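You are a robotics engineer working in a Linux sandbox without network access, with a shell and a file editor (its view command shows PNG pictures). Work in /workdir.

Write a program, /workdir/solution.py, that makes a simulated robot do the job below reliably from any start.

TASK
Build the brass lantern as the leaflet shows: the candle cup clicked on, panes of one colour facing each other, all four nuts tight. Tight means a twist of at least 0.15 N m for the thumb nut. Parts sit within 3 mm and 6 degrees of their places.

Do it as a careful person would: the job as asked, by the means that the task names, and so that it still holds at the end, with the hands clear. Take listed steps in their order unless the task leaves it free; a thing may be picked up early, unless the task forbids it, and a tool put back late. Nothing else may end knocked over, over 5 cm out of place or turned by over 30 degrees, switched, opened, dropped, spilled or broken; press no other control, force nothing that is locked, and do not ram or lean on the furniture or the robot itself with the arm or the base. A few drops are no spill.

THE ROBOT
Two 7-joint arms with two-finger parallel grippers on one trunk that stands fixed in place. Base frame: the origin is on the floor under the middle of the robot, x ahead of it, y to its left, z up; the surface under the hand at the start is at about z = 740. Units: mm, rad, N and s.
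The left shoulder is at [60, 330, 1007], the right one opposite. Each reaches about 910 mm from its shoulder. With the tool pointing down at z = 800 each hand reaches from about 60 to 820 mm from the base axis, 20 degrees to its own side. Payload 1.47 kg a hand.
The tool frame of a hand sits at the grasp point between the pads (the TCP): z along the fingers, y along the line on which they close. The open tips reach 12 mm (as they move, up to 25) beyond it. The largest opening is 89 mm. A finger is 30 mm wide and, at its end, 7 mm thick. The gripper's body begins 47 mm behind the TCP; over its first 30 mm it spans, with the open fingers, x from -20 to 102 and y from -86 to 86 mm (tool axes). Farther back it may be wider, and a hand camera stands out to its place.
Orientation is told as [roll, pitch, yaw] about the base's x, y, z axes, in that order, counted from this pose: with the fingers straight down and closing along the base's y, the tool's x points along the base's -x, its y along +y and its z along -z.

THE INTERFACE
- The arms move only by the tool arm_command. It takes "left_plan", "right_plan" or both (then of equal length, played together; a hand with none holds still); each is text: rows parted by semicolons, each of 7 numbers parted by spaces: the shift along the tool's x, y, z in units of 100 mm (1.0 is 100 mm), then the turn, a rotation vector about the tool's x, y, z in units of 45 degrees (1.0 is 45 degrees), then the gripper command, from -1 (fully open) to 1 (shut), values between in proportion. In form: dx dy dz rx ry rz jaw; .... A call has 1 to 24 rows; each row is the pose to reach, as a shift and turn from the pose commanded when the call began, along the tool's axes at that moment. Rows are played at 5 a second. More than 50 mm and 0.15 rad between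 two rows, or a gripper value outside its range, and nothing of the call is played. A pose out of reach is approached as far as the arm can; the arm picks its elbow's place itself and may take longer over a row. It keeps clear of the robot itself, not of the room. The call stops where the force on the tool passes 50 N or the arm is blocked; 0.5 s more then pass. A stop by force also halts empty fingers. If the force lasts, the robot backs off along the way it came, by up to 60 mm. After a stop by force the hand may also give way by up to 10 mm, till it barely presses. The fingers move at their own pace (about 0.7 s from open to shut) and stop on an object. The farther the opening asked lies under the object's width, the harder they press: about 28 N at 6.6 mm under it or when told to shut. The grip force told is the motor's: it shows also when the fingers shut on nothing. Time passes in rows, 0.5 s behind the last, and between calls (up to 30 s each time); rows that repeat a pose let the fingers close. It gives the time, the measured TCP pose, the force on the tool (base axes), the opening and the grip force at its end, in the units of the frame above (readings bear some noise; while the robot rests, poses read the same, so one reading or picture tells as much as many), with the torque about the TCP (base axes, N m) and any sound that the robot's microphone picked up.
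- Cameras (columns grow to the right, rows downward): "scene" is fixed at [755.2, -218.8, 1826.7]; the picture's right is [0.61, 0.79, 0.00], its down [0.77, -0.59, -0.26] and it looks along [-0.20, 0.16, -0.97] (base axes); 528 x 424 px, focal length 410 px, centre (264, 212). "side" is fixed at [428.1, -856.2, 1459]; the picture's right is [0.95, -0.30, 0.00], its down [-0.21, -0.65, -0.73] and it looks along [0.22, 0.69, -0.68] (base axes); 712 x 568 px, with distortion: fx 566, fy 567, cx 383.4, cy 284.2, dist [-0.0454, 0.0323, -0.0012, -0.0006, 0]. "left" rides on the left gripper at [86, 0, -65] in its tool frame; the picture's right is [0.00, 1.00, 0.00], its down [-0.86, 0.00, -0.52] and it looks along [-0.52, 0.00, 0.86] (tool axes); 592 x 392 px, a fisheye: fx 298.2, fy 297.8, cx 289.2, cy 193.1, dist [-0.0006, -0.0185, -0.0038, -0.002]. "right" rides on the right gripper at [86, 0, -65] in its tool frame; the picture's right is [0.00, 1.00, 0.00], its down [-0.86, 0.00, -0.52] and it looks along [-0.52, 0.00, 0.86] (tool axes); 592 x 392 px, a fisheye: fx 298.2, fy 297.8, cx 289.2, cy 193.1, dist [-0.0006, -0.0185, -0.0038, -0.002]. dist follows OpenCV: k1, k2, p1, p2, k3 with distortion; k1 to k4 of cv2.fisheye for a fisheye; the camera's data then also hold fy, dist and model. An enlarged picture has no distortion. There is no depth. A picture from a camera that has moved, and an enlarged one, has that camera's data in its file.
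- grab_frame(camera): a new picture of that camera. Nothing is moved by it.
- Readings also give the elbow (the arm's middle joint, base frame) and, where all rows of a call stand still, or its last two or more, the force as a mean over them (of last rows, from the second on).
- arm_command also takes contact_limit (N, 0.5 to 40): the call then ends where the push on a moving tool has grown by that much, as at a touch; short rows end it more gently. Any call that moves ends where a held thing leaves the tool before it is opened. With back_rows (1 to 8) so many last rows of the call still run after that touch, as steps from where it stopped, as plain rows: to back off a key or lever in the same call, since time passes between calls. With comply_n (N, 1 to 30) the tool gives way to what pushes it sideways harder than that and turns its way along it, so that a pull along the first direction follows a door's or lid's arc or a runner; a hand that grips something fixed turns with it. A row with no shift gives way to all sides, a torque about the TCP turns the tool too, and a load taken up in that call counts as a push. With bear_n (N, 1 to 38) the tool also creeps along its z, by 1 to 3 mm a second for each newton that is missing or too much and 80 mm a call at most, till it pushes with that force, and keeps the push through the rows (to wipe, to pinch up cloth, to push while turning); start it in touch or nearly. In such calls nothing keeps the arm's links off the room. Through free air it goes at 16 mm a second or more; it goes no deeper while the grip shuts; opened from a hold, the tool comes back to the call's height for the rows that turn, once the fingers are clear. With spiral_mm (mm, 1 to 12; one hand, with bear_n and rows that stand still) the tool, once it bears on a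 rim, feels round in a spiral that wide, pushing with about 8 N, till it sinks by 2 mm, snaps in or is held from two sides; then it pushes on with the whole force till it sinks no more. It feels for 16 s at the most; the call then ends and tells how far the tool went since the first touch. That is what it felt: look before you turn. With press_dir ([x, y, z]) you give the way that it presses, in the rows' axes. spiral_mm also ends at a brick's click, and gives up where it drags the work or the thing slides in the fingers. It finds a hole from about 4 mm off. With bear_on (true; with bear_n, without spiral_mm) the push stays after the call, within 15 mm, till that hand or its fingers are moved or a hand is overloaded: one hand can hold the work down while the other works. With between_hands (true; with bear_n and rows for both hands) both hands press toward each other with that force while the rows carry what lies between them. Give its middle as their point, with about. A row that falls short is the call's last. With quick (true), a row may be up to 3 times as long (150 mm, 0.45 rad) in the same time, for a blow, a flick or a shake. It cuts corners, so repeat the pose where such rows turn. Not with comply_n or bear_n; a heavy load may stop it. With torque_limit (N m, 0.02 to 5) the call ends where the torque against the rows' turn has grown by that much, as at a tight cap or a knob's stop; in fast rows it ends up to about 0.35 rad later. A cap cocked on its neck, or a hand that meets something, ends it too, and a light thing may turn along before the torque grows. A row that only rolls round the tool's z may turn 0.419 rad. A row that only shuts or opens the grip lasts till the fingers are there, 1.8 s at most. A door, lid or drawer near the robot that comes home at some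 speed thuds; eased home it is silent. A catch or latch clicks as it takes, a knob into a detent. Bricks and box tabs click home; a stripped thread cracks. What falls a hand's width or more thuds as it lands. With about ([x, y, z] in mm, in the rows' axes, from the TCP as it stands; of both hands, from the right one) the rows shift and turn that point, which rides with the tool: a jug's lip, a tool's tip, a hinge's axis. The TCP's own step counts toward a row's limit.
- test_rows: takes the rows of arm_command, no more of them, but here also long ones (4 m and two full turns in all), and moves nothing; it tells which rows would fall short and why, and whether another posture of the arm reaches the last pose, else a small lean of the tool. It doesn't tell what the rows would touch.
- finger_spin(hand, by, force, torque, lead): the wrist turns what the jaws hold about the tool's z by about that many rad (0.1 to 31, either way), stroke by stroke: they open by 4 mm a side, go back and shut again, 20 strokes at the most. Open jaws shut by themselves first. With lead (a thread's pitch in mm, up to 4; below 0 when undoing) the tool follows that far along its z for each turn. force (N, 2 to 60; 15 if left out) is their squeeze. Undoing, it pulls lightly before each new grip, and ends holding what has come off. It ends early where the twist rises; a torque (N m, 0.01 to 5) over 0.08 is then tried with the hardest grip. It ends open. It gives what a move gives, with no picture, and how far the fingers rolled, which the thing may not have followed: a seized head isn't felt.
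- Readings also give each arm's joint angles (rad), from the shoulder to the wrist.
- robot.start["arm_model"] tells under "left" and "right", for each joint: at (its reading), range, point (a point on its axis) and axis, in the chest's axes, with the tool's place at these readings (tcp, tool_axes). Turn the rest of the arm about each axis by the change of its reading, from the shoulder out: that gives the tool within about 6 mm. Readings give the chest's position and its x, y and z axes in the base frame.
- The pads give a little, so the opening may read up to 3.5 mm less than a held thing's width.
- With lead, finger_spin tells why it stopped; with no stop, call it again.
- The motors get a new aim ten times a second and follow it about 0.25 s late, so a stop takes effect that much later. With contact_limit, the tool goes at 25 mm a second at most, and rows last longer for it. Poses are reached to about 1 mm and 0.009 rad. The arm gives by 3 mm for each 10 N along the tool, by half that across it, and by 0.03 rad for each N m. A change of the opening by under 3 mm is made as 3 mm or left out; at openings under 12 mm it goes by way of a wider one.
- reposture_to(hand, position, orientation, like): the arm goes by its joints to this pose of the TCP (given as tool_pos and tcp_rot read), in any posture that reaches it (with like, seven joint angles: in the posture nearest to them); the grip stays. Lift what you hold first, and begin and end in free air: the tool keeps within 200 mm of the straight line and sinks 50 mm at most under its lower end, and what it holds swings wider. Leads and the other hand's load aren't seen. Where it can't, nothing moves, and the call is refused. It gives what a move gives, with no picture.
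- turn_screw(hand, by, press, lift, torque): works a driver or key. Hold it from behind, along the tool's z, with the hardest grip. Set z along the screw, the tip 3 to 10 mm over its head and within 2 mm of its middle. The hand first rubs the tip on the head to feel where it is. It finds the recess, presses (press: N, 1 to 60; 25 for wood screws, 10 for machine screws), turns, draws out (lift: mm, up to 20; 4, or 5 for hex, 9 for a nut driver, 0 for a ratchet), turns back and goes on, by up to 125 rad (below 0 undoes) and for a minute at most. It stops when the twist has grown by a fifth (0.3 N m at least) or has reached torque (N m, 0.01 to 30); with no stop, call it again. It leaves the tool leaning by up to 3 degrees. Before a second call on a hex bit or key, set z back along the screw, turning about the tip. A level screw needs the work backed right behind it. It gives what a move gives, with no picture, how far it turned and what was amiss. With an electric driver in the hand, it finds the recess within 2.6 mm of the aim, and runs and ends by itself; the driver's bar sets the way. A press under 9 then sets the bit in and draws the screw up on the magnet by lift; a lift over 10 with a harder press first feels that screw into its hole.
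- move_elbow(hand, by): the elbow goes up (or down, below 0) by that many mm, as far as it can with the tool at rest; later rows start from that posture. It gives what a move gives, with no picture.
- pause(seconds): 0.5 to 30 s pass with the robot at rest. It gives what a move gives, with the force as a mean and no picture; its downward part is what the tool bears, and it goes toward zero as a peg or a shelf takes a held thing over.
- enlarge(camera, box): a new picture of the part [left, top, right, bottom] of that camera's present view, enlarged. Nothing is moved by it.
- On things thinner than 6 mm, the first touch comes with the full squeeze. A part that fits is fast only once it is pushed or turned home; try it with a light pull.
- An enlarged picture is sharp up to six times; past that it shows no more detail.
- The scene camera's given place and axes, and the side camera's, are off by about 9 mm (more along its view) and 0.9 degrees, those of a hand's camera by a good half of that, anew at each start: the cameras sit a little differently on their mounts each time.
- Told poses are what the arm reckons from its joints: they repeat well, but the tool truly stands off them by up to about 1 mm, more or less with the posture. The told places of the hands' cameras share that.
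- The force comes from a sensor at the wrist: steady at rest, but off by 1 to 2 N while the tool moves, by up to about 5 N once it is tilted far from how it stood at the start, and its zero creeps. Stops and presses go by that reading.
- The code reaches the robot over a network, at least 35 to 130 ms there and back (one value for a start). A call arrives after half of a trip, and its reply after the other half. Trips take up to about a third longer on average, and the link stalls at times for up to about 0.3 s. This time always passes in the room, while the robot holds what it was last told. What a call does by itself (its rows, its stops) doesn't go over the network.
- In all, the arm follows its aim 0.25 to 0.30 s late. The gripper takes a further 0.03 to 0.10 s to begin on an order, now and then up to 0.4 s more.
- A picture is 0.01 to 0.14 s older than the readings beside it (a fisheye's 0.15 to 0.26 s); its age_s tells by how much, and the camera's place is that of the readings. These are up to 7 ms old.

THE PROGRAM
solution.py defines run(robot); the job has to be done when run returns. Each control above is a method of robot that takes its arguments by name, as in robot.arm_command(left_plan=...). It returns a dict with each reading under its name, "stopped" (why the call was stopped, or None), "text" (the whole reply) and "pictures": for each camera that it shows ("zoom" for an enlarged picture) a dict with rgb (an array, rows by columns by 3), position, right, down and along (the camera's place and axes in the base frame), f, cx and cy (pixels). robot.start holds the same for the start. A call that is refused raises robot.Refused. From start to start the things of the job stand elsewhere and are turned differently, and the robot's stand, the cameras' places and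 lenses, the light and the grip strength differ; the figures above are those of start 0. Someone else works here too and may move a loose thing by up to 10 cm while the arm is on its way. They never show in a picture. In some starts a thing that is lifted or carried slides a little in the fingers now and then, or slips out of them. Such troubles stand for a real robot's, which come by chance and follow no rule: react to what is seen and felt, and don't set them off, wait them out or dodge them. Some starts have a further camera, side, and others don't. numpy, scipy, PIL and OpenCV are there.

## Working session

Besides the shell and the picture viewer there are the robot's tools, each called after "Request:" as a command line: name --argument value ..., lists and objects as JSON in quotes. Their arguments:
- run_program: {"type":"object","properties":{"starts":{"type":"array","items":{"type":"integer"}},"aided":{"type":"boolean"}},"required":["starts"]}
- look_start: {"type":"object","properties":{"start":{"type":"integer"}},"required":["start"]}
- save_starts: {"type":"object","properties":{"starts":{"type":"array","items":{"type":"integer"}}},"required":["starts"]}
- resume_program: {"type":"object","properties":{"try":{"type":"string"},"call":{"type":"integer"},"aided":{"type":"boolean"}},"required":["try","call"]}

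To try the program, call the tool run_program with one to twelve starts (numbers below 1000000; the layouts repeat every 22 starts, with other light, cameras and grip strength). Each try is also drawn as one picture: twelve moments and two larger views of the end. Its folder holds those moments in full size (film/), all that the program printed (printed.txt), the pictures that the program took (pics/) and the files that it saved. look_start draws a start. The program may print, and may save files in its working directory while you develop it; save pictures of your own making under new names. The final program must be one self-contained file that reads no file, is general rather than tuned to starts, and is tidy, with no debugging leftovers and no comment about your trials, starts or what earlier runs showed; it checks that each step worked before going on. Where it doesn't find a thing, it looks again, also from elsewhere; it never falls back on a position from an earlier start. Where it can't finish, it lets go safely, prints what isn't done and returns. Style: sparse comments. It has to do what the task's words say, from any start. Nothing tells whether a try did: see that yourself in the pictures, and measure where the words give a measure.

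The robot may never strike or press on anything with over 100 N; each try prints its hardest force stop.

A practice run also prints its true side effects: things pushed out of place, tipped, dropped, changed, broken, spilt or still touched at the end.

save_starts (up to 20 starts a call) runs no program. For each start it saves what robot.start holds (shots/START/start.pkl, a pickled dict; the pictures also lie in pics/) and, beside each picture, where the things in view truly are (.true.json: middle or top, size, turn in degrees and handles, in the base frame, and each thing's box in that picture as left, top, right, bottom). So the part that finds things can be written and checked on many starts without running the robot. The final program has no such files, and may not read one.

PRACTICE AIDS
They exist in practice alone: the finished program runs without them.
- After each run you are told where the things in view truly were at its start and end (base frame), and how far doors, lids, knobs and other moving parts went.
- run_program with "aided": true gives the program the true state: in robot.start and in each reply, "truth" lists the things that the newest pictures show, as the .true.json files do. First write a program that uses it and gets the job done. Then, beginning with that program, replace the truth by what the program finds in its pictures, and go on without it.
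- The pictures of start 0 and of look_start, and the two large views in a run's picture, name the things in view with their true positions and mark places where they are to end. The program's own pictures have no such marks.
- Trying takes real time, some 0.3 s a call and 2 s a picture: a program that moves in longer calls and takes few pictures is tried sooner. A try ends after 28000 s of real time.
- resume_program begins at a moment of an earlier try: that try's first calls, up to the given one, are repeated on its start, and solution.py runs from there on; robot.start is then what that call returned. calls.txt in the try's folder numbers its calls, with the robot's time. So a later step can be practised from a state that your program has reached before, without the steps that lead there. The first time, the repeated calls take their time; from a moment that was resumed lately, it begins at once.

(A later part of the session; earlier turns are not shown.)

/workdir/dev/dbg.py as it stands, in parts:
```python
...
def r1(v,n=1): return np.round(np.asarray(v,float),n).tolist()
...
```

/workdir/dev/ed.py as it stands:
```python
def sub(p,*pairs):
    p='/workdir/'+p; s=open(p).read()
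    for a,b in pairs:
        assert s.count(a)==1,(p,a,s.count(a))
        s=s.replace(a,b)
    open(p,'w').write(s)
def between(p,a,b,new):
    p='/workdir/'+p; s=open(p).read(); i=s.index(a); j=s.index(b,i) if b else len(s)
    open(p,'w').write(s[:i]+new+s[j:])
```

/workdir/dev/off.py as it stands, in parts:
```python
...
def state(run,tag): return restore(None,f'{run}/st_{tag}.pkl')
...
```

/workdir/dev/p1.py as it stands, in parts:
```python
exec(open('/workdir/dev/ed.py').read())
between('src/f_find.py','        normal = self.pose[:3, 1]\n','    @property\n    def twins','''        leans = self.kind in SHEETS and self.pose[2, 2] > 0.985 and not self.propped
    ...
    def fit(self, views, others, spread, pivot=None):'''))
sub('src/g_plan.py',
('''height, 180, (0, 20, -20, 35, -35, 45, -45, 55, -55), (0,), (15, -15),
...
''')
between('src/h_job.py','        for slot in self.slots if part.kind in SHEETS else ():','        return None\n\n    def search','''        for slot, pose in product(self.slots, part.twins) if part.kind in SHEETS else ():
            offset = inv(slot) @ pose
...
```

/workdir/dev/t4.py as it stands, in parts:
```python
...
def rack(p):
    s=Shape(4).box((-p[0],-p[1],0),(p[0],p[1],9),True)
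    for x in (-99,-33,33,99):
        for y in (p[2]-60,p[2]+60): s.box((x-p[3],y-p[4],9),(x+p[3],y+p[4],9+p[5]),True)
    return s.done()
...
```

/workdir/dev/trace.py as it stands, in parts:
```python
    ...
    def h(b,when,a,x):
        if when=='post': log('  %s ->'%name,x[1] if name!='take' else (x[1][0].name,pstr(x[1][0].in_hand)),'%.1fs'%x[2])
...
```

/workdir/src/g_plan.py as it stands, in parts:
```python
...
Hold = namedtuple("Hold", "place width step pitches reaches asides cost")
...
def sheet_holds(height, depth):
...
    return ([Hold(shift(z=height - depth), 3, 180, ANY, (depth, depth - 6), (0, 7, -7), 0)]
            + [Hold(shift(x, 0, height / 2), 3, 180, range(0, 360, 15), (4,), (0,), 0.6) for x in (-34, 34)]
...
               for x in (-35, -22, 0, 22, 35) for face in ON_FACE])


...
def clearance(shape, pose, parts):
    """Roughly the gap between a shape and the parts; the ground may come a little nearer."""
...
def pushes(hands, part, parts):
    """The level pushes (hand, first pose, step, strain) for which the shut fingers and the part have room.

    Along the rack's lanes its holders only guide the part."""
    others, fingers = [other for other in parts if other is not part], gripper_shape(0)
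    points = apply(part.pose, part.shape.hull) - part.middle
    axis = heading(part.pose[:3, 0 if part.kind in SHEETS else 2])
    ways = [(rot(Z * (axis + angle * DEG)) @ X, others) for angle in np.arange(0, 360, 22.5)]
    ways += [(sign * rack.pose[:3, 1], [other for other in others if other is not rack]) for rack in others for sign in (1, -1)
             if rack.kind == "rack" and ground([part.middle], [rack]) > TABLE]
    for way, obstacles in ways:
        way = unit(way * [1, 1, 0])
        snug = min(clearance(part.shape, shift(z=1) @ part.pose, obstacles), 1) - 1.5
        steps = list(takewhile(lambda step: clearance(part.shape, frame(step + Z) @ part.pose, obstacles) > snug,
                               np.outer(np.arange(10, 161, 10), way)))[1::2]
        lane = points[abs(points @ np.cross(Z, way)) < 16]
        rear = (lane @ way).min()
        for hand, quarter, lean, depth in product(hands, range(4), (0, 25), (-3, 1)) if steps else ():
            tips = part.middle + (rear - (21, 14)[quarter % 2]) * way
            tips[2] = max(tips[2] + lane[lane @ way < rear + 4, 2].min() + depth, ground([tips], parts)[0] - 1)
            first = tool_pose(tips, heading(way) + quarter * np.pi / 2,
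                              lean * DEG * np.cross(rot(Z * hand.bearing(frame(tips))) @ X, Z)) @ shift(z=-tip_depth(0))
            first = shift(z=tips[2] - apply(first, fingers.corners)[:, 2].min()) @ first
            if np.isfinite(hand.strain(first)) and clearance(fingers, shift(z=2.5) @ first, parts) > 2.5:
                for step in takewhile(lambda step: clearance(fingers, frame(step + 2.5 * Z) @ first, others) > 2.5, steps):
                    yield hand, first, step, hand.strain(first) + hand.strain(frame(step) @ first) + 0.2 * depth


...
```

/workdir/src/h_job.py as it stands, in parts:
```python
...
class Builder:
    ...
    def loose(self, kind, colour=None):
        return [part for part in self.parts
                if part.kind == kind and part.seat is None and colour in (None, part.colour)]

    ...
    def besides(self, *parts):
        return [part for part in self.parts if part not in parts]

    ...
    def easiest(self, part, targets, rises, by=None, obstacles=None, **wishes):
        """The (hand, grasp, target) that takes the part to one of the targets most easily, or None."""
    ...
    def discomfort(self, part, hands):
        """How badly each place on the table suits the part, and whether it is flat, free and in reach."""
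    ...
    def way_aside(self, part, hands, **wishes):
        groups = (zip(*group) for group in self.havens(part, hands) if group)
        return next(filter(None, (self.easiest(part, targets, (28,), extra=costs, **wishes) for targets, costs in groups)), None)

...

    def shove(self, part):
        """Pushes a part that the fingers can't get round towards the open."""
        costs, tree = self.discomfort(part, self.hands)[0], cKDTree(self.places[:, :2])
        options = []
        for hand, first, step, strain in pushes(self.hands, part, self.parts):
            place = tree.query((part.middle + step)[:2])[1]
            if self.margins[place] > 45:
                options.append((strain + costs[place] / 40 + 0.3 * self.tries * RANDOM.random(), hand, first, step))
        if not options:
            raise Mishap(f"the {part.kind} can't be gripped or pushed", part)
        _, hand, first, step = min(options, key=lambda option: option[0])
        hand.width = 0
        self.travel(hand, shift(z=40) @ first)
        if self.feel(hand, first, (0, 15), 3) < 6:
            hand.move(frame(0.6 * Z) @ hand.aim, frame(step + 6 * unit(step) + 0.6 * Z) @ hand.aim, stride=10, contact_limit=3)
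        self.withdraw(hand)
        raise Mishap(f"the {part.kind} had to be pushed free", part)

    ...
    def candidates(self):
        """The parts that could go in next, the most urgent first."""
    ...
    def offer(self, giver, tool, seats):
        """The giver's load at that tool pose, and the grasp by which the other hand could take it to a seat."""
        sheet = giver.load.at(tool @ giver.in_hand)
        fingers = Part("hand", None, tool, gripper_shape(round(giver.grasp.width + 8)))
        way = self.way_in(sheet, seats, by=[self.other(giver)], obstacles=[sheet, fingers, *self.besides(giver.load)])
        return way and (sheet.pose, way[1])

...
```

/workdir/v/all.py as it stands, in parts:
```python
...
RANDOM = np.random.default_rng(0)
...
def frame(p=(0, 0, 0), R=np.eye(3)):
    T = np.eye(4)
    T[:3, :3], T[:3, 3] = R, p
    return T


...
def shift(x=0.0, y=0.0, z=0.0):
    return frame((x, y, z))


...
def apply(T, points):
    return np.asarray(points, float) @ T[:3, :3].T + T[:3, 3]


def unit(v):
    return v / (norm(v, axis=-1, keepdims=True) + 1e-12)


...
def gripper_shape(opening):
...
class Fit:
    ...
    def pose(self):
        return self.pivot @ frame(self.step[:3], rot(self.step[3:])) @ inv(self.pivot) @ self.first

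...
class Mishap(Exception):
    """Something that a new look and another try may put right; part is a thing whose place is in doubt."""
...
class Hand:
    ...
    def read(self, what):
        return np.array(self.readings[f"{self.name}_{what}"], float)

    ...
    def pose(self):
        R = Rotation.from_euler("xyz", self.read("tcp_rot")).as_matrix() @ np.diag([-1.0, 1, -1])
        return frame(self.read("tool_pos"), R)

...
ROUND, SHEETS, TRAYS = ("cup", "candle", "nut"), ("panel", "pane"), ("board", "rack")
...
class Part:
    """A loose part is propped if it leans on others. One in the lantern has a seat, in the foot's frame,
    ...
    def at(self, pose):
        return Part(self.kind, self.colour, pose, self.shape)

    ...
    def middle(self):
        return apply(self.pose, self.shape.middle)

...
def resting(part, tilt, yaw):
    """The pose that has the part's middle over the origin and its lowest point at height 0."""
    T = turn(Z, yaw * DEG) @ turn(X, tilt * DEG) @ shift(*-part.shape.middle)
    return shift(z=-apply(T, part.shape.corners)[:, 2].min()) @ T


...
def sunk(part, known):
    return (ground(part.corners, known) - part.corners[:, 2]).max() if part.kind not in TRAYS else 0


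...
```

```bash
cd /workdir; python3 - <<'E'
exec(open('/workdir/dev/ed.py').read())
sub('src/g_plan.py',('''(depth, depth - 6), (0, 7, -7), 0)]
''','''(depth, depth - 6), (0, 7, -7), 0)]
            + [Hold(shift(x, 0, height - depth), 3, 180, (0, 10, -10, 20, -20), (depth, depth - 6), (0,), 0.25) for x in (-13, 13)]
'''))
sub('src/h_job.py',('''        fingers = Part("hand", None, tool, gripper_shape(round(giver.grasp.width + 8)))
''','''        fingers = [Part("hand", None, tool @ shift(x), gripper_shape(round(giver.grasp.width + 8))) for x in (-3, 3)]
'''),('obstacles=[sheet, fingers, *self','obstacles=[sheet, *fingers, *self'))
between('src/h_job.py','    def shove(','        hand.width = 0\n','''    def way_out(self, part):
        """The (hand, first pose, step) of the push that best takes the part towards the open."""
        costs, tree = self.discomfort(part, self.hands)[0], cKDTree(self.places[:, :2])
        options = []
        for hand, first, step, strain in pushes(self.hands, part, self.parts):
            place = tree.query((part.middle + step)[:2])[1]
            if self.margins[place] > 45:
                options.append((strain + costs[place] / 40 + 0.3 * self.tries * RANDOM.random(), hand, first, step))
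        if not options:
            raise Mishap(f"the {part.kind} can't be gripped or pushed", part)
        return min(options, key=lambda option: option[0])[1:]

    def shove(self, part):
        """Pushes a part that the fingers can't get round."""
        hand, first, step = self.way_out(part)
''')
E
cat > dev/t44.py <<'E'
exec(open('/workdir/dev/off.py').read())
rng=np.random.default_rng(int(sys.argv[1]))
def settle(b,part):
    T=part.pose
    for z in (740,749,763):
        part.pose=shift(z=z-apply(T,part.shape.corners)[:,2].min())@T
        if sunk(part,b.parts)<0.1 and clearance(part.shape,shift(z=0.5)@part.pose,b.besides(part))>0.5: return True
    part.pose=T
for run in sys.argv[2:]:
  for k in (6,7,9,11):
    try: b=state(run,'fit%d'%k)
    except FileNotFoundError: continue
    for p in b.built: p.fast=True
    b.tries=0; b.search=lambda v:None; part=b.candidates()[0]; rack=b.loose('rack')[0]
    if part.kind not in SHEETS: continue
    for rep in range(2):
        for _ in range(500):
            if rep==0 and part.kind=='panel': part.pose=rack.pose@shift(rng.choice([-66,0,66])+rng.uniform(-8,8),rng.uniform(-90,90))@resting(part,90,90+rng.uniform(-10,10))
            else: part.pose=rack.pose@shift(*rng.uniform(-110,110,2))@resting(part,90,rng.uniform(0,180))
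            if settle(b,part) and (rep or part.kind=='pane' or part.middle[2]<755): break
        t0=time.time(); loc=lambda: r1(apply(inv(rack.pose),part.middle),0); s='%s %d %s %s'%(run[9:],k,part.kind,loc())
        for b.tries in range(5):
            if b.way_aside(part,b.hands,allowed=by_an_end): s+=' END'; break
            if b.way_aside(part,b.hands): s+=' MID'; break
            try: h,first,step=b.way_out(part)
            except Mishap: s+=' STUCK'; break
            part.pose=frame(step)@part.pose; settle(b,part); s+=' > %s%s'%(h.name[0],loc())
        print(s,'%.0fs'%(time.time()-t0),flush=True)
E
(timeout 560 python3 dev/t44.py 1 019_start22 019_start23 019_start24 019_start26 > v/a.txt 2>&1 &  timeout 560 python3 dev/t44.py 2 019_start35 019_start36 019_start39 020_start47 020_start48 > v/b.txt 2>&1; wait); cat v/a.txt v/b.txt | sed 's/, /,/g; s/\.0//g'
```

```text
22 6 panel [-3,-14,10] > l[-3,6,10] > l[-3,166,10] END 5s
22 6 panel [63,-43,10] > l[63,117,10] END 2s
22 7 panel [64,-53,11] > l[64,87,11] > l[64,247,2] END 4s
22 7 panel [-9,-96,25] END 0s
22 9 panel [-60,17,11] > l[-60,-23,11] > l[-60,-3,11] > l[-60,-43,11] > l[-60,-23,11] > r[-59,-3,25] 12s
22 9 panel [75,2,25] END 0s
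22 11 pane [56,-77,25] END 0s
22 11 pane [67,-68,25] END 0s
23 6 panel [-60,68,10] > l[-60,228,2] END 2s
23 6 panel [-74,-27,24] END 0s
23 7 panel [69,-58,11] > l[69,-18,11] > l[69,-38,11] > l[69,-18,11] > l[69,42,11] > l[69,202,2] 11s
23 7 panel [-109,-52,25] END 0s
23 9 panel [2,-22,11] > l[1,-2,11] > l[1,-22,11] > l[1,-2,11] > l[1,-22,11] > l[-3,18,11] 12s
23 9 panel [34,-15,25] END 0s
23 11 pane [10,-67,25] END 0s
23 11 pane [-56,-53,26] END 0s
24 6 panel [-62,52,10] > l[-62,72,10] STUCK 4s
24 6 panel [0,-93,10] END 1s
24 7 panel [-60,-68,10] > r[-52,-167,10] END 4s
24 7 panel [-69,-24,24] END 0s
24 9 panel [69,4,10] > l[69,24,10] > l[69,44,10] > l[69,184,2] END 6s
24 9 panel [31,-26,24] END 0s
24 11 pane [1,-106,25] END 0s
24 11 pane [104,-47,25] END 0s
26 6 panel [-3,90,10] > l[-3,250,2] END 2s
26 6 panel [9,60,24] > l[9,220,2] END 3s
26 7 panel [1,-61,11] > l[1,-41,11] > l[1,-21,11] > l[1,-41,11] > l[1,-21,11] > l[-2,-2,11] 13s
26 7 panel [-76,2,25] > l[-76,-38,25] END 2s
26 9 panel [61,-55,11] > l[61,25,11] > l[61,185,2] END 4s
26 9 panel [97,-105,25] END 0s
26 11 pane [-31,-89,25] END 0s
26 11 pane [-53,-52,25] END 0s
35 6 panel [63,57,10] > l[63,217,2] END 2s
35 6 panel [-98,-50,24] END 0s
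35 7 panel [-65,-63,11] > l[-65,-83,11] END 3s
35 7 panel [-69,-34,11] > l[-69,-14,11] > l[-69,-34,11] > l[-69,-14,11] > l[-69,-114,11] END 10s
35 9 panel [66,35,11] > l[66,195,2] END 2s
35 9 panel [-87,-66,25] END 0s
35 11 pane [-21,4,26] END 0s
35 11 pane [42,-35,26] END 0s
36 6 panel [-72,-83,10] END 0s
36 6 panel [-72,-70,24] END 0s
36 7 panel [-1,-2,11] > l[-1,18,11] > l[-1,178,2] END 5s
36 7 panel [-45,-108,25] END 0s
36 9 panel [-3,-81,11] END 0s
36 9 panel [-77,-64,25] END 0s
36 11 pane [-43,25,25] END 0s
36 11 pane [-64,14,25] END 0s
39 6 panel [-7,-57,10] > l[-7,-37,10] > l[-6,-17,10] > l[-6,3,10] > l[-6,43,10] > l[-4,163,10] 13s
39 6 panel [67,71,10] > l[67,171,2] END 2s
39 7 panel [-2,85,11] > l[-4,165,11] END 3s
39 7 panel [-65,-53,11] > l[-65,-73,11] > l[-65,-153,11] END 7s
39 9 panel [-70,25,11] > l[-63,165,11] END 3s
39 9 panel [43,-91,25] END 0s
39 11 pane [86,-57,25] END 0s
39 11 pane [-24,15,25] END 0s
47 6 panel [69,43,10] > l[69,183,2] END 2s
47 6 panel [-96,-73,24] END 0s
47 7 panel [60,-82,11] END 1s
47 7 panel [-2,-56,11] > l[-2,-156,11] END 4s
47 9 panel [-67,29,11] > l[-67,189,2] END 2s
47 9 panel [-53,-75,25] END 0s
47 11 pane [-43,71,25] END 1s
47 11 pane [-49,-18,25] END 0s
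48 6 panel [-73,-38,10] > l[-73,-58,10] > l[-73,-78,10] > r[-73,-98,24] END 10s
48 6 panel [-105,-39,24] END 0s
48 7 panel [-66,-44,11] > r[-65,-24,11] > r[-65,-4,11] > l[-65,-24,11] > l[-65,-4,11] > r[-65,16,11] 14s
48 7 panel [-58,-74,25] END 0s
48 9 panel [-61,34,11] > l[-54,193,2] END 3s
48 9 panel [61,-81,25] END 0s
48 11 pane [-29,-56,25] END 0s
48 11 pane [36,76,25] END 0s
```

```bash
cd /workdir; python3 - <<'E'
exec(open('/workdir/dev/ed.py').read())
sub('src/g_plan.py',('np.arange(10, 161, 10)','np.arange(10, 241, 10)'))
between('src/h_job.py','    def way_out(','    def shove(','''    def way_out(self, part):
        """The (hand, first pose, step) of a push that takes the part to where it can be gripped, or else far."""
        costs, tree = self.discomfort(part, self.hands)[0], cKDTree(self.places[:, :2])
        options = {}
        for hand, first, step, strain in pushes(self.hands, part, self.parts):
            place = tree.query((part.middle + step)[:2])[1]
            option = strain + costs[place] / 100 + 0.2 * self.tries * RANDOM.random(), hand, first, step
            if self.margins[place] > 45 and option[0] < options.get(tuple(step), [np.inf])[0]:
                options[tuple(step)] = option
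        if not options:
            raise Mishap(f"the {part.kind} can't be gripped or pushed", part)
        options = sorted(options.values(), key=lambda option: option[0])[:30]
        for _, hand, first, step in options:
            moved = part.at(frame(step - 12 * unit(step)) @ part.pose)
            if self.easiest(moved, [moved.pose], (), obstacles=[moved, *self.besides(part)]):
                return hand, first, step
        return min(options, key=lambda option: option[0] - norm(option[3]) / 30)[1:]

''')
E
(timeout 570 python3 dev/t44.py 1 019_start22 019_start23 019_start24 019_start26 > v/a.txt 2>&1 &  timeout 570 python3 dev/t44.py 2 019_start35 019_start36 019_start39 020_start47 020_start48 > v/b.txt 2>&1; wait); cat v/a.txt v/b.txt | grep -v "\] END [01]s" | sed 's/, /,/g; s/\.0//g'; cat v/a.txt v/b.txt | grep -E ">|STUCK" | grep "END [01]s"
```

```text
22 6 panel [-3,-14,10] > l[-3,226,2] END 3s
22 6 panel [63,-43,10] > l[63,197,2] END 2s
22 7 panel [64,-53,11] > l[64,187,2] END 2s
22 9 panel [-60,17,11] > l[-60,237,2] END 3s
23 6 panel [-60,68,10] > l[-60,228,2] END 2s
23 7 panel [69,-58,11] > l[69,182,2] END 3s
23 9 panel [2,-22,11] > l[2,218,2] END 3s
24 6 panel [-62,52,10] > l[-62,72,10] STUCK 4s
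24 7 panel [-60,-68,10] > l[-60,172,2] END 4s
24 9 panel [69,4,10] > l[57,-176,2] END 3s
26 6 panel [-3,90,10] > l[-3,250,2] END 2s
26 6 panel [9,60,24] > l[9,240,2] END 2s
26 7 panel [1,-61,11] > l[1,179,2] END 3s
26 7 panel [-76,2,25] > l[-76,-38,25] END 2s
26 9 panel [61,-55,11] > l[58,185,2] END 2s
35 6 panel [63,57,10] > l[63,237,2] END 2s
35 7 panel [-65,-63,11] > l[-65,177,2] END 4s
35 7 panel [-69,-34,11] > l[-69,206,2] END 3s
35 9 panel [66,35,11] > l[66,235,2] END 2s
36 7 panel [-1,-2,11] > l[-1,238,2] END 3s
39 6 panel [-7,-57,10] > l[-9,-177,2] END 5s
39 6 panel [67,71,10] > l[67,171,2] END 2s
39 7 panel [-2,85,11] > l[-4,165,11] END 3s
39 7 panel [-65,-53,11] > l[-65,167,11] END 3s
39 9 panel [-70,25,11] > l[-63,165,11] END 3s
47 6 panel [69,43,10] > l[69,183,2] END 2s
47 7 panel [-2,-56,11] > l[-2,184,2] END 3s
47 9 panel [-67,29,11] > l[-67,189,2] END 2s
48 6 panel [-73,-38,10] > l[-73,-98,24] END 7s
48 7 panel [-66,-44,11] > l[-66,56,11] > l[-61,256,2] END 11s
48 9 panel [-61,34,11] > l[-53,233,2] END 3s
```

```bash
cd /workdir; ls; wc -l src/*.py dev/*.py | tail -80; cat dev/build.sh
```

```text
__pycache__
dev
pics
runs
shots
solution.py
src
src_v020
src_v022
start0
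v
   138 src/c_parts.py
   216 src/d_fit.py
   238 src/e_hand.py
   316 src/f_find.py
   221 src/g_plan.py
   916 src/h_job.py
    35 dev/ba.py
    44 dev/cam.py
    30 dev/d1.py
    59 dev/d2.py
    21 dev/d3.py
    17 dev/d4.py
    33 dev/dbg.py
    12 dev/dbg0.py
    39 dev/dims.py
    60 dev/e1.py
    27 dev/e10.py
    30 dev/e2.py
    10 dev/e3.py
    22 dev/e4.py
     5 dev/e5.py
     6 dev/e6.py
    19 dev/e7.py
    34 dev/e8.py
    34 dev/e9.py
     9 dev/ed.py
     6 dev/fast.py
    24 dev/inject.py
    13 dev/lg.py
    11 dev/m.py
    57 dev/off.py
    11 dev/ortho.py
   238 dev/p1.py
     5 dev/pn.py
    12 dev/t1.py
     7 dev/t10.py
    10 dev/t11.py
    12 dev/t12.py
    13 dev/t13.py
    15 dev/t14.py
    23 dev/t15.py
     9 dev/t16.py
    32 dev/t17.py
     7 dev/t18.py
     8 dev/t19.py
    38 dev/t2.py
    17 dev/t20.py
    24 dev/t21.py
    18 dev/t22.py
    15 dev/t23.py
    32 dev/t24.py
     7 dev/t25.py
     5 dev/t26.py
    20 dev/t27.py
    17 dev/t28.py
    15 dev/t29.py
     8 dev/t3.py
    13 dev/t30.py
    16 dev/t31.py
    17 dev/t32.py
    24 dev/t34.py
    31 dev/t35.py
    15 dev/t36.py
    17 dev/t37.py
    24 dev/t38.py
    29 dev/t4.py
    15 dev/t40.py
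    15 dev/t41.py
    34 dev/t42.py
    38 dev/t43.py
    28 dev/t44.py
    33 dev/t5.py
    12 dev/t6.py
    46 dev/t7.py
    25 dev/t8.py
    11 dev/t9.py
   132 dev/trace.py
    41 dev/x0.py
    73 dev/x1.py
  4174 total
#!/bin/bash
cd /workdir; if [ -n "$1" ]; then cat src/*.py dev/dbg.py dev/trace.py dev/$1.py > solution.py; else cat src/*.py > solution.py; fi; python3 -m py_compile solution.py && wc -l solution.py
```

```bash
cd /workdir; cat src/a_base.py src/b_shape.py src/c_parts.py
```

```text
"""Builds the brass lantern: cup, candle, posts, pierced panels, panes, roof, thumb nuts."""
from collections import namedtuple
from contextlib import suppress
from copy import copy
from functools import lru_cache
from itertools import islice, product, takewhile

import cv2
import numpy as np
from numpy.linalg import inv, norm
from scipy.ndimage import gaussian_filter, map_coordinates, maximum_filter1d
from scipy.optimize import least_squares
from scipy.spatial import ConvexHull, cKDTree
from scipy.spatial.distance import cdist
from scipy.spatial.transform import Rotation

TABLE = 740.0
BOARD = 749.0
X, Y, Z = np.eye(3)
DEG = np.pi / 180
RANDOM = np.random.default_rng(0)


# ---------------------------------------------------------------- geometry

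def rot(vector):
    return Rotation.from_rotvec(vector).as_matrix()


def rotvec(R):
    return Rotation.from_matrix(R[:3, :3]).as_rotvec()


def frame(p=(0, 0, 0), R=np.eye(3)):
    T = np.eye(4)
    T[:3, :3], T[:3, 3] = R, p
    return T


def rigid(T):
    u, _, vt = np.linalg.svd(T[:3, :3])
    return frame(T[:3, 3], u @ vt)


def shift(x=0.0, y=0.0, z=0.0):
    return frame((x, y, z))


def turn(axis, angle):
    return frame(R=rot(axis * angle))


def apply(T, points):
    return np.asarray(points, float) @ T[:3, :3].T + T[:3, 3]


def unit(v):
    return v / (norm(v, axis=-1, keepdims=True) + 1e-12)


def dot(a, b):
    return (a * b).sum(-1)


def wrap(angle, period=2 * np.pi):
    return (angle + period / 2) % period - period / 2


def heading(v):
    return np.arctan2(v[1], v[0])


def upright(T, height=0.0):
    """The pose without its tilt, taken out about the point at that height."""
    return frame(apply(T, height * Z) - height * Z) @ turn(Z, heading(T[:3, 0]))


def between(a, b):
    """The shortest rotation vector that takes direction a to direction b."""
    axis = np.cross(a, b)
    return unit(axis) * np.arctan2(norm(axis), a @ b)


# ---------------------------------------------------------------- shapes

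class Shape:
    """Convex solids for hiding and clearance, and points on edges for fitting to pictures."""

    def __init__(self, spacing=1.5):
        self.spacing = spacing
        self.solids, self.rows = [], []

    def line(self, a, b, left, right=None, smooth=False):
        a, b = np.asarray(a, float), np.asarray(b, float)
        count = int(norm(b - a) / self.spacing + 0.8)
        for t in (np.arange(count) + 0.5) / count:
            self.rows.append([*(a + (b - a) * t), *unit(b - a), *left, *(left if right is None else right), smooth])

    def loop(self, points, normal):
        for a, b in zip(points, np.roll(points, -1, 0)):
            self.line(a, b, normal)

    def stack(self, levels, edges=True):
        """A solid through a pile of polygons, each counter-clockwise seen from the next."""
        levels = np.asarray(levels, float)
        axis = unit(np.cross(levels[0, 1] - levels[0, 0], levels[0, 2] - levels[0, 1]))
        along = np.roll(levels, -1, 1) - levels
        faces = unit(np.cross(along[:-1], levels[1:] - levels[:-1]))
        count = levels.shape[1]
        for low, high, sides in zip(levels, levels[1:], faces):
            if (high[0] - low[0]) @ axis > 0.01:
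                step = max(1, count // 16)
                normals = np.vstack([sides[::step], -axis, axis])
                corners = np.vstack([low[::step], high[::step]])
                self.solids.append((normals, (np.vstack([low, high]) @ normals.T).max(0), corners))
        if edges:
            caps = np.concatenate([np.tile(-axis, (1, count, 1)), faces, np.tile(axis, (1, count, 1))])
            for i, level in enumerate(levels):
                for j in range(count):
                    under, over = caps[i, j], caps[i + 1, j]
                    self.line(level[j], level[j] + along[i, j], under, over, under @ over > 0.9)
                    if i < len(faces):
                        beside = faces[i, j - 1]
                        self.line(level[j], levels[i + 1, j], beside, over, beside @ over > 0.8)
        return self

    def lathe(self, profile, sides=32, at=(0, 0), edges=True):
        return self.stack([polygon(r, z, sides, at) for r, z in profile], edges)

    def box(self, low, high, edges=False):
        (a, b, c), (d, e, f) = np.minimum(low, high), np.maximum(low, high)
        return self.stack([[(a, b, z), (d, b, z), (d, e, z), (a, e, z)] for z in (c, f)], edges)

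    def done(self):
        rows = np.array(self.rows, float).reshape(-1, 13)
        self.points, self.tangents, self.left, self.right = (rows[:, i:i + 3] for i in (0, 3, 6, 9))
        self.smooth = rows[:, 12] > 0
        self.corners = np.vstack([solid[2] for solid in self.solids])
        halves = np.vstack([(c + np.roll(c, k, 0)) / 2 for _, _, c in self.solids for k in (1, len(c) // 2)])
        self.hull = np.vstack([self.corners, halves, self.points[::4]])
        self.middle = (self.corners.min(0) + self.corners.max(0)) / 2
        self.radius = norm(self.corners - self.middle, axis=1).max()
        return self

    def hides(self, eye, points):
        hidden = np.zeros(len(points), bool)
        for normals, offsets, _ in self.solids:
            gap = offsets - 0.15 - normals @ eye
            rate = (points - eye) @ normals.T
            with np.errstate(divide="ignore", invalid="ignore"):
                t = gap / rate
            enter = np.where(rate < 0, t, 0).max(1)
            hidden |= np.maximum(enter, 0) < np.minimum(np.where(rate > 0, t, 1).min(1), 1)
        return hidden

    def distance(self, points):
        return np.min([(points @ normals.T - offsets).max(1) for normals, offsets, _ in self.solids], 0)


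def polygon(r, z, sides=32, at=(0, 0)):
    angles = (np.arange(sides) + 0.5) * 2 * np.pi / sides
    r = r / np.cos(np.pi / sides) if sides == 4 else r
    return np.c_[at[0] + r * np.cos(angles), at[1] + r * np.sin(angles), np.full(sides, z)]


RODS = np.array([(50, 50), (50, -50), (-50, 50), (-50, -50)], float)
RING, PEGS = (-85, 72), list(product((5, 75), (67, 133)))
HOLDERS = [(x, y) for x in (-99, -33, 33, 99) for y in (-60, 60)]
FLOOR_Z, POST_TOP_Z, ROOF_TOP_Z, ROD_TOP_Z = 24.0, 134.0, 137.0, 152.0


def foot_shape():
    shape = Shape(2).lathe([(69.9, 3.2), (69.9, 9.2)], 4).lathe([(68.1, 12.1), (63, FLOOR_Z)], 4)
    shape.box((-60, -60, 0), (60, 60, 12))
    for at in RODS:
        shape.lathe([(3, FLOOR_Z), (3, 131.8)], 4, at).lathe([(3, 131.8), (3, 150.4), (2, ROD_TOP_Z)], 16, at)
    return shape.lathe([(4, FLOOR_Z), (4, 31.8), (2.8, 33)], 16).done()


def cup_shape():
    shape = Shape().lathe([(19, 0), (19, 10)]).lathe([(13.5, 10), (13.5, 27)])
    shape.loop(polygon(11.9, 27), Z)
    return shape.done()


def post_shape():
    shape = Shape().lathe([(9, 0), (9, 110)], 4, edges=False)
    for quarter in range(4):
        R = rot(Z * quarter * np.pi / 2)
        shape.line(R @ [9, 9, 0], R @ [9, 9, 110], R @ X, R @ Y)
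        for side in (1, -1):
            shape.line(R @ [9, 2 * side, 5], R @ [9, 2 * side, 105], R @ X)
        for z, out in ((0, -Z), (110, Z)):
            shape.line(R @ [5.5, -3.75, z], R @ [5.5, 3.75, z], out)
            shape.line(R @ [4.45, -4.45, z], R @ [4.45, 4.45, z], out)
            for side in (1, -1):
                mouth = R @ [9, 3.75 * side, z]
                shape.line(mouth, R @ [9, 9 * side, z], R @ X, out)
                shape.line(mouth, R @ [9, 2 * side, z] - 5 * out, R @ X)
                shape.line(mouth, R @ [5.5, 3.75 * side, z], out)
    return shape.done()


def sheet_shape(height, pierced):
    outline = [(-42.5, 0), (42.5, 0), (44, 5), (44, height - 5),
               (42.5, height), (-42.5, height), (-44, height - 5), (-44, 5)]
    shape = Shape(2).stack([[(x, y, z) for x, z in outline] for y in (1.5, -1.5)])
    for x in np.arange(-28, 29, 14) if pierced else ():
        for y in (1.5, -1.5):
            shape.loop(np.array([(x - 4.5, y, 18), (x, y, 8), (x + 4.5, y, 18), (x, y, 28)]), unit(y * Y))
    return shape.done()


def roof_shape():
    shape = Shape(2).lathe([(64, 0), (64, 3)], 4)
    for at in RODS:
        shape.loop(polygon(4, 3, 16, at), Z)
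    shape.lathe([(34, 3), (33.5, 20), (30, 30), (23, 38), (11, 45)], 16, edges=False)
    return shape.lathe([(12, 45), (12, 67.3), (6, 72), (0.5, 74)]).done()


def nut_shape():
    shape = Shape().lathe([(7.4, 0), (7.4, 12)]).lathe([(12.4, 12), (12.4, 24)]).lathe([(11, 24), (1, 33)])
    shape.loop(polygon(3.8, 0, 16), -Z)
    return shape.done()


def board_shape():
    shape = Shape(3).box((-125, -160, 0), (125, 160, 9), edges=True).lathe([(14.5, 9), (14.5, 22)], 16, RING)
    shape.loop(polygon(11, 22, 16, RING), Z)
    for at in PEGS:
        shape.lathe([(3, 9), (3, 45)], 4, at, edges=False)
    return shape.done()


def rack_shape():
    shape = Shape(4).box((-125, -125, 0), (125, 125, 9), edges=True)
    for x, y in HOLDERS:
        shape.box((x - 6, y - 49, 9), (x + 6, y + 49, 23), edges=True)
    return shape.done()


SHAPES = {
    "foot": foot_shape(), "cup": cup_shape(), "post": post_shape(), "roof": roof_shape(),
    "candle": Shape().lathe([(8.5, 0), (10.5, 2), (10.5, 58), (8.5, 60)]).done(),
    "panel": sheet_shape(36, True), "pane": sheet_shape(72, False),
    "nut": nut_shape(), "board": board_shape(), "rack": rack_shape(),
    "wick": Shape(0.3).lathe([(0.8, 60.5), (0.8, 66)], 8).done(),
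    "thread": Shape(0.5).lathe([(3, ROOF_TOP_Z), (3, 150.4), (2, ROD_TOP_Z)], 16).done(),
}


def merged(items):
    """One shape out of several (shape, pose) pairs."""
    whole = Shape()
    whole.rows = np.vstack([np.c_[apply(T, s.points), np.hstack([v @ T[:3, :3].T for v in (s.tangents, s.left, s.right)]),
                                  s.smooth] for s, T in items])
    for shape, T in items:
        for normals, offsets, corners in shape.solids:
            turned = normals @ T[:3, :3].T
            whole.solids.append((turned, offsets + turned @ T[:3, 3], apply(T, corners)))
    return whole.done()


def tip_depth(opening):
    """How far the fingertips reach beyond the TCP."""
    return np.sqrt(55 ** 2 - (opening / 2 - 9) ** 2) - 29.9


@lru_cache(maxsize=None)
def gripper_shape(opening):
    shape, tip, y = Shape(), tip_depth(opening), opening / 2
    for side in (1, -1):
        shape.box((-15, side * y, tip - 38), (15, side * (y + 7), tip))
        shape.box((-9, side * y, tip - 38), (9, side * (y + 13), tip - 9))
        link = [(y + 1, tip - 37), (y + 16, tip - 38), (51 + 0.8 * y, tip - 60 - 0.4 * y),
                (51 + 0.8 * y, tip - 74 - 0.3 * y), (45, -92), (min(y + 1, 22), -47)]
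        shape.stack([[(x, side * v, z) for v, z in link[::-side]] for x in (-16, 16)], edges=False)
    shape.stack([[(-x, -51, z), (x, -51, z), (x, 51, z), (-x, 51, z)] for x, z in ((38, -155), (24, -47))], edges=False)
    shape.lathe([(95, -300), (95, -215), (48, -190), (48, -155)], 8, edges=False)
    for half, outline in ((15, [(72, -78), (97, -64), (108, -88), (88, -102)]),
                          (6, [(32, -114), (78, -86), (84, -96), (32, -128)])):
        shape.stack([[(x, v, z) for x, z in outline] for v in (-half, half)], edges=False)
    return shape.done()


@lru_cache(maxsize=None)
def finger_shape(opening):
    """What of the gripper can hide things from its own camera."""
    shape = Shape()
    shape.solids = gripper_shape(opening).solids[:7]
    return shape.done()


def finger_outline():
    """The edges of the wide open fingers that their camera sees against the room."""
    shape, y = Shape(0.7).box((-1, -1, -1), (1, 1, 1)), 44.42
    for side in (1, -1):
        for line in (((15, y + 6.9, 2), (15, y + 6.9, 8)), ((15, y + 2, 9.7), (15, y + 5.5, 9.7)),
                     ((-10, y, 10.5), (10, y, 10.5)), ((-15.1, y, -20), (-15.1, y, 7))):
            shape.line(*np.array(line) * [1, side, 1], X)
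    shape.done().radius = 50
    return shape
```

```bash
cd /workdir; cat src/g_plan.py
```

```text
# ---------------------------------------------------------------- planning

# A way to grip a part: the place between the fingers, with z towards the wrist and y the closing direction; the
# width there; the turns about z and y; how far the fingertips reach past the place, and stand aside of it; a cost.
Hold = namedtuple("Hold", "place width step pitches reaches asides cost")
Grasp = namedtuple("Grasp", "pose width opening")
ANY = (*range(-160, 161, 10), -5, 5)
ON_END = turn(X, np.pi / 2)
ON_FACE = [turn(X, side * np.pi / 2) @ shift(z=1.5) for side in (1, -1)]


def sheet_holds(height, depth):
    """By the faces at the top, by the faces at an end, and with the pads' corners across the edges where it lies flat."""
    return ([Hold(shift(z=height - depth), 3, 180, ANY, (depth, depth - 6), (0, 7, -7), 0)]
            + [Hold(shift(x, 0, height - depth), 3, 180, (0, 10, -10, 20, -20), (depth, depth - 6), (0,), 0.25) for x in (-13, 13)]
            + [Hold(shift(x, 0, height / 2), 3, 180, range(0, 360, 15), (4,), (0,), 0.6) for x in (-34, 34)]
            + [Hold(shift(x, 0, height / 2) @ face, height, 180, (20, -20, 32, -32), (0,), (15, -15), 0.5 + abs(x) / 100)
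               for x in (-35, -22, 0, 22, 35) for face in ON_FACE])


HOLDS = {
    "cup": [Hold(shift(z=19), 27, 15, ANY, (7, 4), (0, 7, -7), 0),
            Hold(shift(z=5), 38, 15, range(0, 360, 15), (6, 2), (0, 7, -7), 0.8)],
    "candle": [Hold(shift(z=46), 21, 15, ANY, (12, 7, 3), (0, 7, -7), 0),
               Hold(shift(z=16), 21, 30, range(0, 360, 15), (7,), (0,), 1)],
    "post": [Hold(shift(z=96), 18, 90, ANY, (14, 7, 2), (0, 7, -7), 0),
             Hold(shift(z=55), 18, 90, range(0, 360, 15), (6, 0), (0,), 1)],
    "panel": sheet_holds(36, 9), "pane": sheet_holds(72, 12),
    "roof": [Hold(shift(z=58), 24, 15, (0, 5, -5, 10, -10, 20, -20), (9,), (0,), 0)],
    "nut": [Hold(shift(z=18), 24.8, 15, ANY, (9, 6, 3), (0, 3.5, -3.5, 7, -7), 0),
            Hold(shift(z=16.5) @ ON_END, 33, 180, range(0, 360, 10), (7, 4), (0, 7, -7), 1)],
}


@lru_cache(maxsize=None)
def grasps(kind):
    """Tool poses in the part's own frame, with the widths, openings and costs that go with them."""
    poses, facts = [], []
    for hold in HOLDS[kind]:
        arounds = np.array([hold.place @ tool_pose((0, 0, 0), angle * DEG) for angle in range(0, 360, hold.step)])
        for pitch, reach, aside in product(hold.pitches, hold.reaches, hold.asides):
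            turned = arounds @ turn(Y, pitch * DEG) @ shift(aside, 0, reach - tip_depth(hold.width))
            fits = gripper_shape(round(hold.width + 2)).distance(apply(inv(turned[0]), SHAPES[kind].points)).min() > 0
            if fits and (abs(pitch) >= 30 or not aside or hold.cost):
                for room, cramped in ((30, 0), (16, 0.2), (8, 0.45)) if hold.width < 5 else ((16, 0), (8, 0.25)):
                    cost = hold.cost + 0.03 * (hold.reaches[0] - reach) + 0.015 * abs(aside) + cramped
                    poses.append(turned)
                    facts += [(hold.width, round(max(hold.width + room, 13)), cost)] * len(turned)
    return np.vstack(poses), *np.array(facts).T


def released(width, opening):
    return round(min(opening, width + 16))


def alike(kind, pose):
    """The poses in which the part is just as well placed."""
    step = 15 if kind in ROUND else 180 if kind in SHEETS else 90
    return [pose @ turn(Z, angle * DEG) for angle in range(0, 360, step)]


def clearance(shape, pose, parts):
    """Roughly the gap between a shape and the parts; the ground may come a little nearer."""
    points = apply(pose, shape.hull)
    gap = points[:, 2].min() - TABLE + 1.5
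    for part in parts:
        near = points[norm(points - part.middle, axis=1) < part.shape.radius + 30]
        if len(near) and near[:, 2].min() < part.corners[:, 2].max() + 40:
            theirs = apply(inv(pose) @ part.pose, part.shape.hull)
            gap = min(gap, min(part.distance(near).min(), shape.distance(theirs).min()) + 1.5 * (part.kind in TRAYS))
    return gap


def approach_room(opening, pose, parts):
    """The least gap that the open gripper has on its way in."""
    room = np.inf
    for back in np.linspace(0, HOVER, 5):
        if room > 1.5:
            room = min(room, clearance(gripper_shape(round(opening)), pose @ shift(z=-back), parts))
    return room


def lowest(poses, widths):
    """The height of the gripper's lowest point at each pose."""
    heights = np.zeros(poses.shape[:-2])
    for width in np.unique(widths):
        corners = gripper_shape(round(width)).corners
        rows = poses[..., widths == width, 2, :]
        heights[..., widths == width] = (rows[..., :3] @ corners[ConvexHull(corners).vertices].T).min(-1) + rows[..., 3]
    return heights


def plan(hand, part, targets, rises, parts, allowed=None, extra=0.0, tries=0):
    """The easiest (cost, grasp, target) that takes the part to one of the targets, or None.

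    rises: the heights over the target at which the hand has to be able to hold it.
    allowed tells which grasps may be used, extra is each target's own cost.
    After failed tries it asks for more room and adds a random cost, so as to go another way."""
    held, others, targets = hand.load is part, [other for other in parts if other is not part], np.array(targets)
    poses, widths, openings, costs = (np.array([v]) for v in (*hand.grasp, 0.0)) if held else grasps(part.kind)
    picks = part.gripped @ poses
    usable = allowed(poses) if allowed else np.ones(len(poses), bool)
    if not held:
        usable &= (abs(picks[:, 2, 1]) < 0.8) & (lowest(picks, widths) > ground(part.corners, parts).min() + 1)
        costs = costs + np.maximum.reduce([hand.strain(T) for T in (picks, picks @ shift(z=-HOVER), shift(z=LIFT) @ picks)])
    index = np.flatnonzero(usable & np.isfinite(costs))
    places = targets[:, None] @ poses[index]
    possible = (abs(places[..., 2, 1]) < 0.2) & (places[..., 2, 2] < -0.15)
    possible &= lowest(places, widths[index]) > ground(targets[:, :3, 3], parts)[:, None] + 1
    totals = np.full(possible.shape, np.inf)
    totals[possible] = np.maximum.reduce([hand.strain(shift(z=rise) @ places[possible]) for rise in (0, *rises)])
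    totals += costs[index] + np.reshape(extra, (-1, 1)) + 0.15 * tries * RANDOM.random(len(index))

    @lru_cache(maxsize=None)
    def room_to_pick(i):
        room = 10 if held else approach_room(openings[i], picks[i], parts)
        return room if held or room < 2.5 or clearance(gripper_shape(round(widths[i])), picks[i], others) > 1.5 else 0

    @lru_cache(maxsize=None)
    def hidden(i):
        eye = (picks[i] @ shift(z=-HOVER) @ LENS)[:3, 3]
        points = apply(part.pose, part.shape.points[::len(part.shape.points) // 40])
        return np.any([other.shape.hides(*(apply(inv(other.pose), p) for p in (eye, points))) for other in others
                       if norm(other.middle - part.middle) < 200] + [np.zeros(len(points))], 0).mean()

    best, checks = None, 0
    for flat in np.argsort(totals, axis=None):
        k, j = np.unravel_index(flat, totals.shape)
        i = index[j]
        if not totals[k, j] < (best[0] if best else np.inf) or checks + room_to_pick.cache_info().currsize > 900:
            break
        room, shape = room_to_pick(i), gripper_shape(released(widths[i], openings[i]))
        for rise in (0, 25):
            if room >= 2.5:
                room, checks = min(room, clearance(shape, shift(z=rise) @ places[k, j], others)), checks + 1
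        if room >= 2.5:
            cost = totals[k, j] + 0.1 * (1 + tries) * max(5 - room, 0) + 1.5 * max(hidden(i) - 0.3, 0) * (not held)
            if not best or cost < best[0]:
                best = cost, Grasp(poses[i], widths[i], round(openings[i])), targets[k]
    return best


def pushes(hands, part, parts):
    """The level pushes (hand, first pose, step, strain) for which the shut fingers and the part have room.

    Along the rack's lanes its holders only guide the part."""
    others, fingers = [other for other in parts if other is not part], gripper_shape(0)
    points = apply(part.pose, part.shape.hull) - part.middle
    axis = heading(part.pose[:3, 0 if part.kind in SHEETS else 2])
    ways = [(rot(Z * (axis + angle * DEG)) @ X, others) for angle in np.arange(0, 360, 22.5)]
    ways += [(sign * rack.pose[:3, 1], [other for other in others if other is not rack]) for rack in others for sign in (1, -1)
             if rack.kind == "rack" and ground([part.middle], [rack]) > TABLE]
    for way, obstacles in ways:
        way = unit(way * [1, 1, 0])
        snug = min(clearance(part.shape, shift(z=1) @ part.pose, obstacles), 1) - 1.5
        steps = list(takewhile(lambda step: clearance(part.shape, frame(step + Z) @ part.pose, obstacles) > snug,
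                               np.outer(np.arange(10, 241, 10), way)))[1::2]
        lane = points[abs(points @ np.cross(Z, way)) < 16]
        rear = (lane @ way).min()
        for hand, quarter, lean, depth in product(hands, range(4), (0, 25), (-3, 1)) if steps else ():
            tips = part.middle + (rear - (21, 14)[quarter % 2]) * way
            tips[2] = max(tips[2] + lane[lane @ way < rear + 4, 2].min() + depth, ground([tips], parts)[0] - 1)
            first = tool_pose(tips, heading(way) + quarter * np.pi / 2,
                              lean * DEG * np.cross(rot(Z * hand.bearing(frame(tips))) @ X, Z)) @ shift(z=-tip_depth(0))
            first = shift(z=tips[2] - apply(first, fingers.corners)[:, 2].min()) @ first
            if np.isfinite(hand.strain(first)) and clearance(fingers, shift(z=2.5) @ first, parts) > 2.5:
                for step in takewhile(lambda step: clearance(fingers, frame(step + 2.5 * Z) @ first, others) > 2.5, steps):
                    yield hand, first, step, hand.strain(first) + hand.strain(frame(step) @ first) + 0.2 * depth


def meetings(giver, taker, site):
    """Tool poses for a hand that holds a sheet, which turn one of its long edges to the other hand; the best first."""
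    part, poses, offers = giver.load, [], []
    places = np.array([(site[0] + x, site[1] + y, TABLE + z) for x in (0, 60, 120) for y in range(-180, 181, 45)
                       for z in range(90, 251, 40)])
    for flip in (np.eye(4), inv(part.pose) @ part.flipped):
        grasp = inv(flip) @ giver.grasp.pose
        up, across = unit(Z - grasp[:3, 2]), unit(-Z - grasp[:3, 2]) * giver.side
        for yaw, tilt in product((0, 20, -20), (0, 10, -10)) if abs(grasp[2, 2]) < 0.9 else ():
            R = rot(Z * yaw * DEG) @ rot(X * tilt * DEG) @ np.array([np.cross(across, up), across, up])
            sheets = np.array([frame(place, R) @ frame(-part.shape.middle) for place in places])
            poses.append(sheets @ grasp)
            offers.append([sheets @ tool_pose(2.5 * part.shape.middle, swing) for swing in (0, np.pi)])
    if not poses:
        return []
    costs = giver.strain(np.array(poses)) + taker.strain(np.array(offers)).min(1)
    costs += (places[:, 2] - TABLE) / 150 + np.maximum(170 - norm(places[:, :2] - site, axis=1), 0) / 60
    return np.vstack(poses)[np.argsort(costs, axis=None)[:np.isfinite(costs).sum()]]


def viewpoint(at, swing, raised, distance=320):
    """The tool pose whose camera looks at a place on the table."""
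    T = tool_pose((0, 0, 0), swing * DEG) @ turn(Y, raised * DEG)
    camera = T @ LENS
    return frame(np.array([*at[:2], TABLE]) - distance * camera[:3, 2] - camera[:3, 3], T[:3, :3])


def lookouts(hand, foot):
    """Tool poses on the hand's own side from which its camera sees the lantern and what is held over it."""
    scene = apply(foot, [(x, y, z) for x, y in 1.3 * RODS for z in (0, 230)])
    found = []
    for around, roll, aside, up in product(range(70, 121, 10), range(-90, 91, 15), (-25, 0, 25), (0, 12)):
        back = rot(Z * hand.side * around * DEG) @ rot(-Y * 36 * DEG)
        camera = frame(foot[:3, 3] + 130 * Z + 420 * back[:, 0], back @ np.array([Y, -Z, -X]).T)
        T = camera @ turn(Z, roll * DEG) @ turn(Y, aside * DEG) @ turn(X, -up * DEG) @ inv(LENS)
        view = hand.outlook(T)
        pixels = view.project(scene)
        if view.inside(pixels, 5).all() and pixels[:, 1].max() < 280 and norm((T - foot)[:2, 3]) > 260:
            found.append(T)
    return np.array(found)


HOVER, LIFT = 55, 35
VIEWPOINTS = {
    "right": [((640, -300), -100, 10), ((660, -480), -20, 22), ((690, -330), 0, 35), ((640, -380), 90, 10),
              ((660, -140), 30, 28), ((650, -30), -60, 15)],
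    "left": [((640, 280), 100, 10), ((660, 380), 10, 22), ((690, 250), 0, 35), ((640, 280), -90, 10),
             ((660, 60), -30, 28)],
}
```

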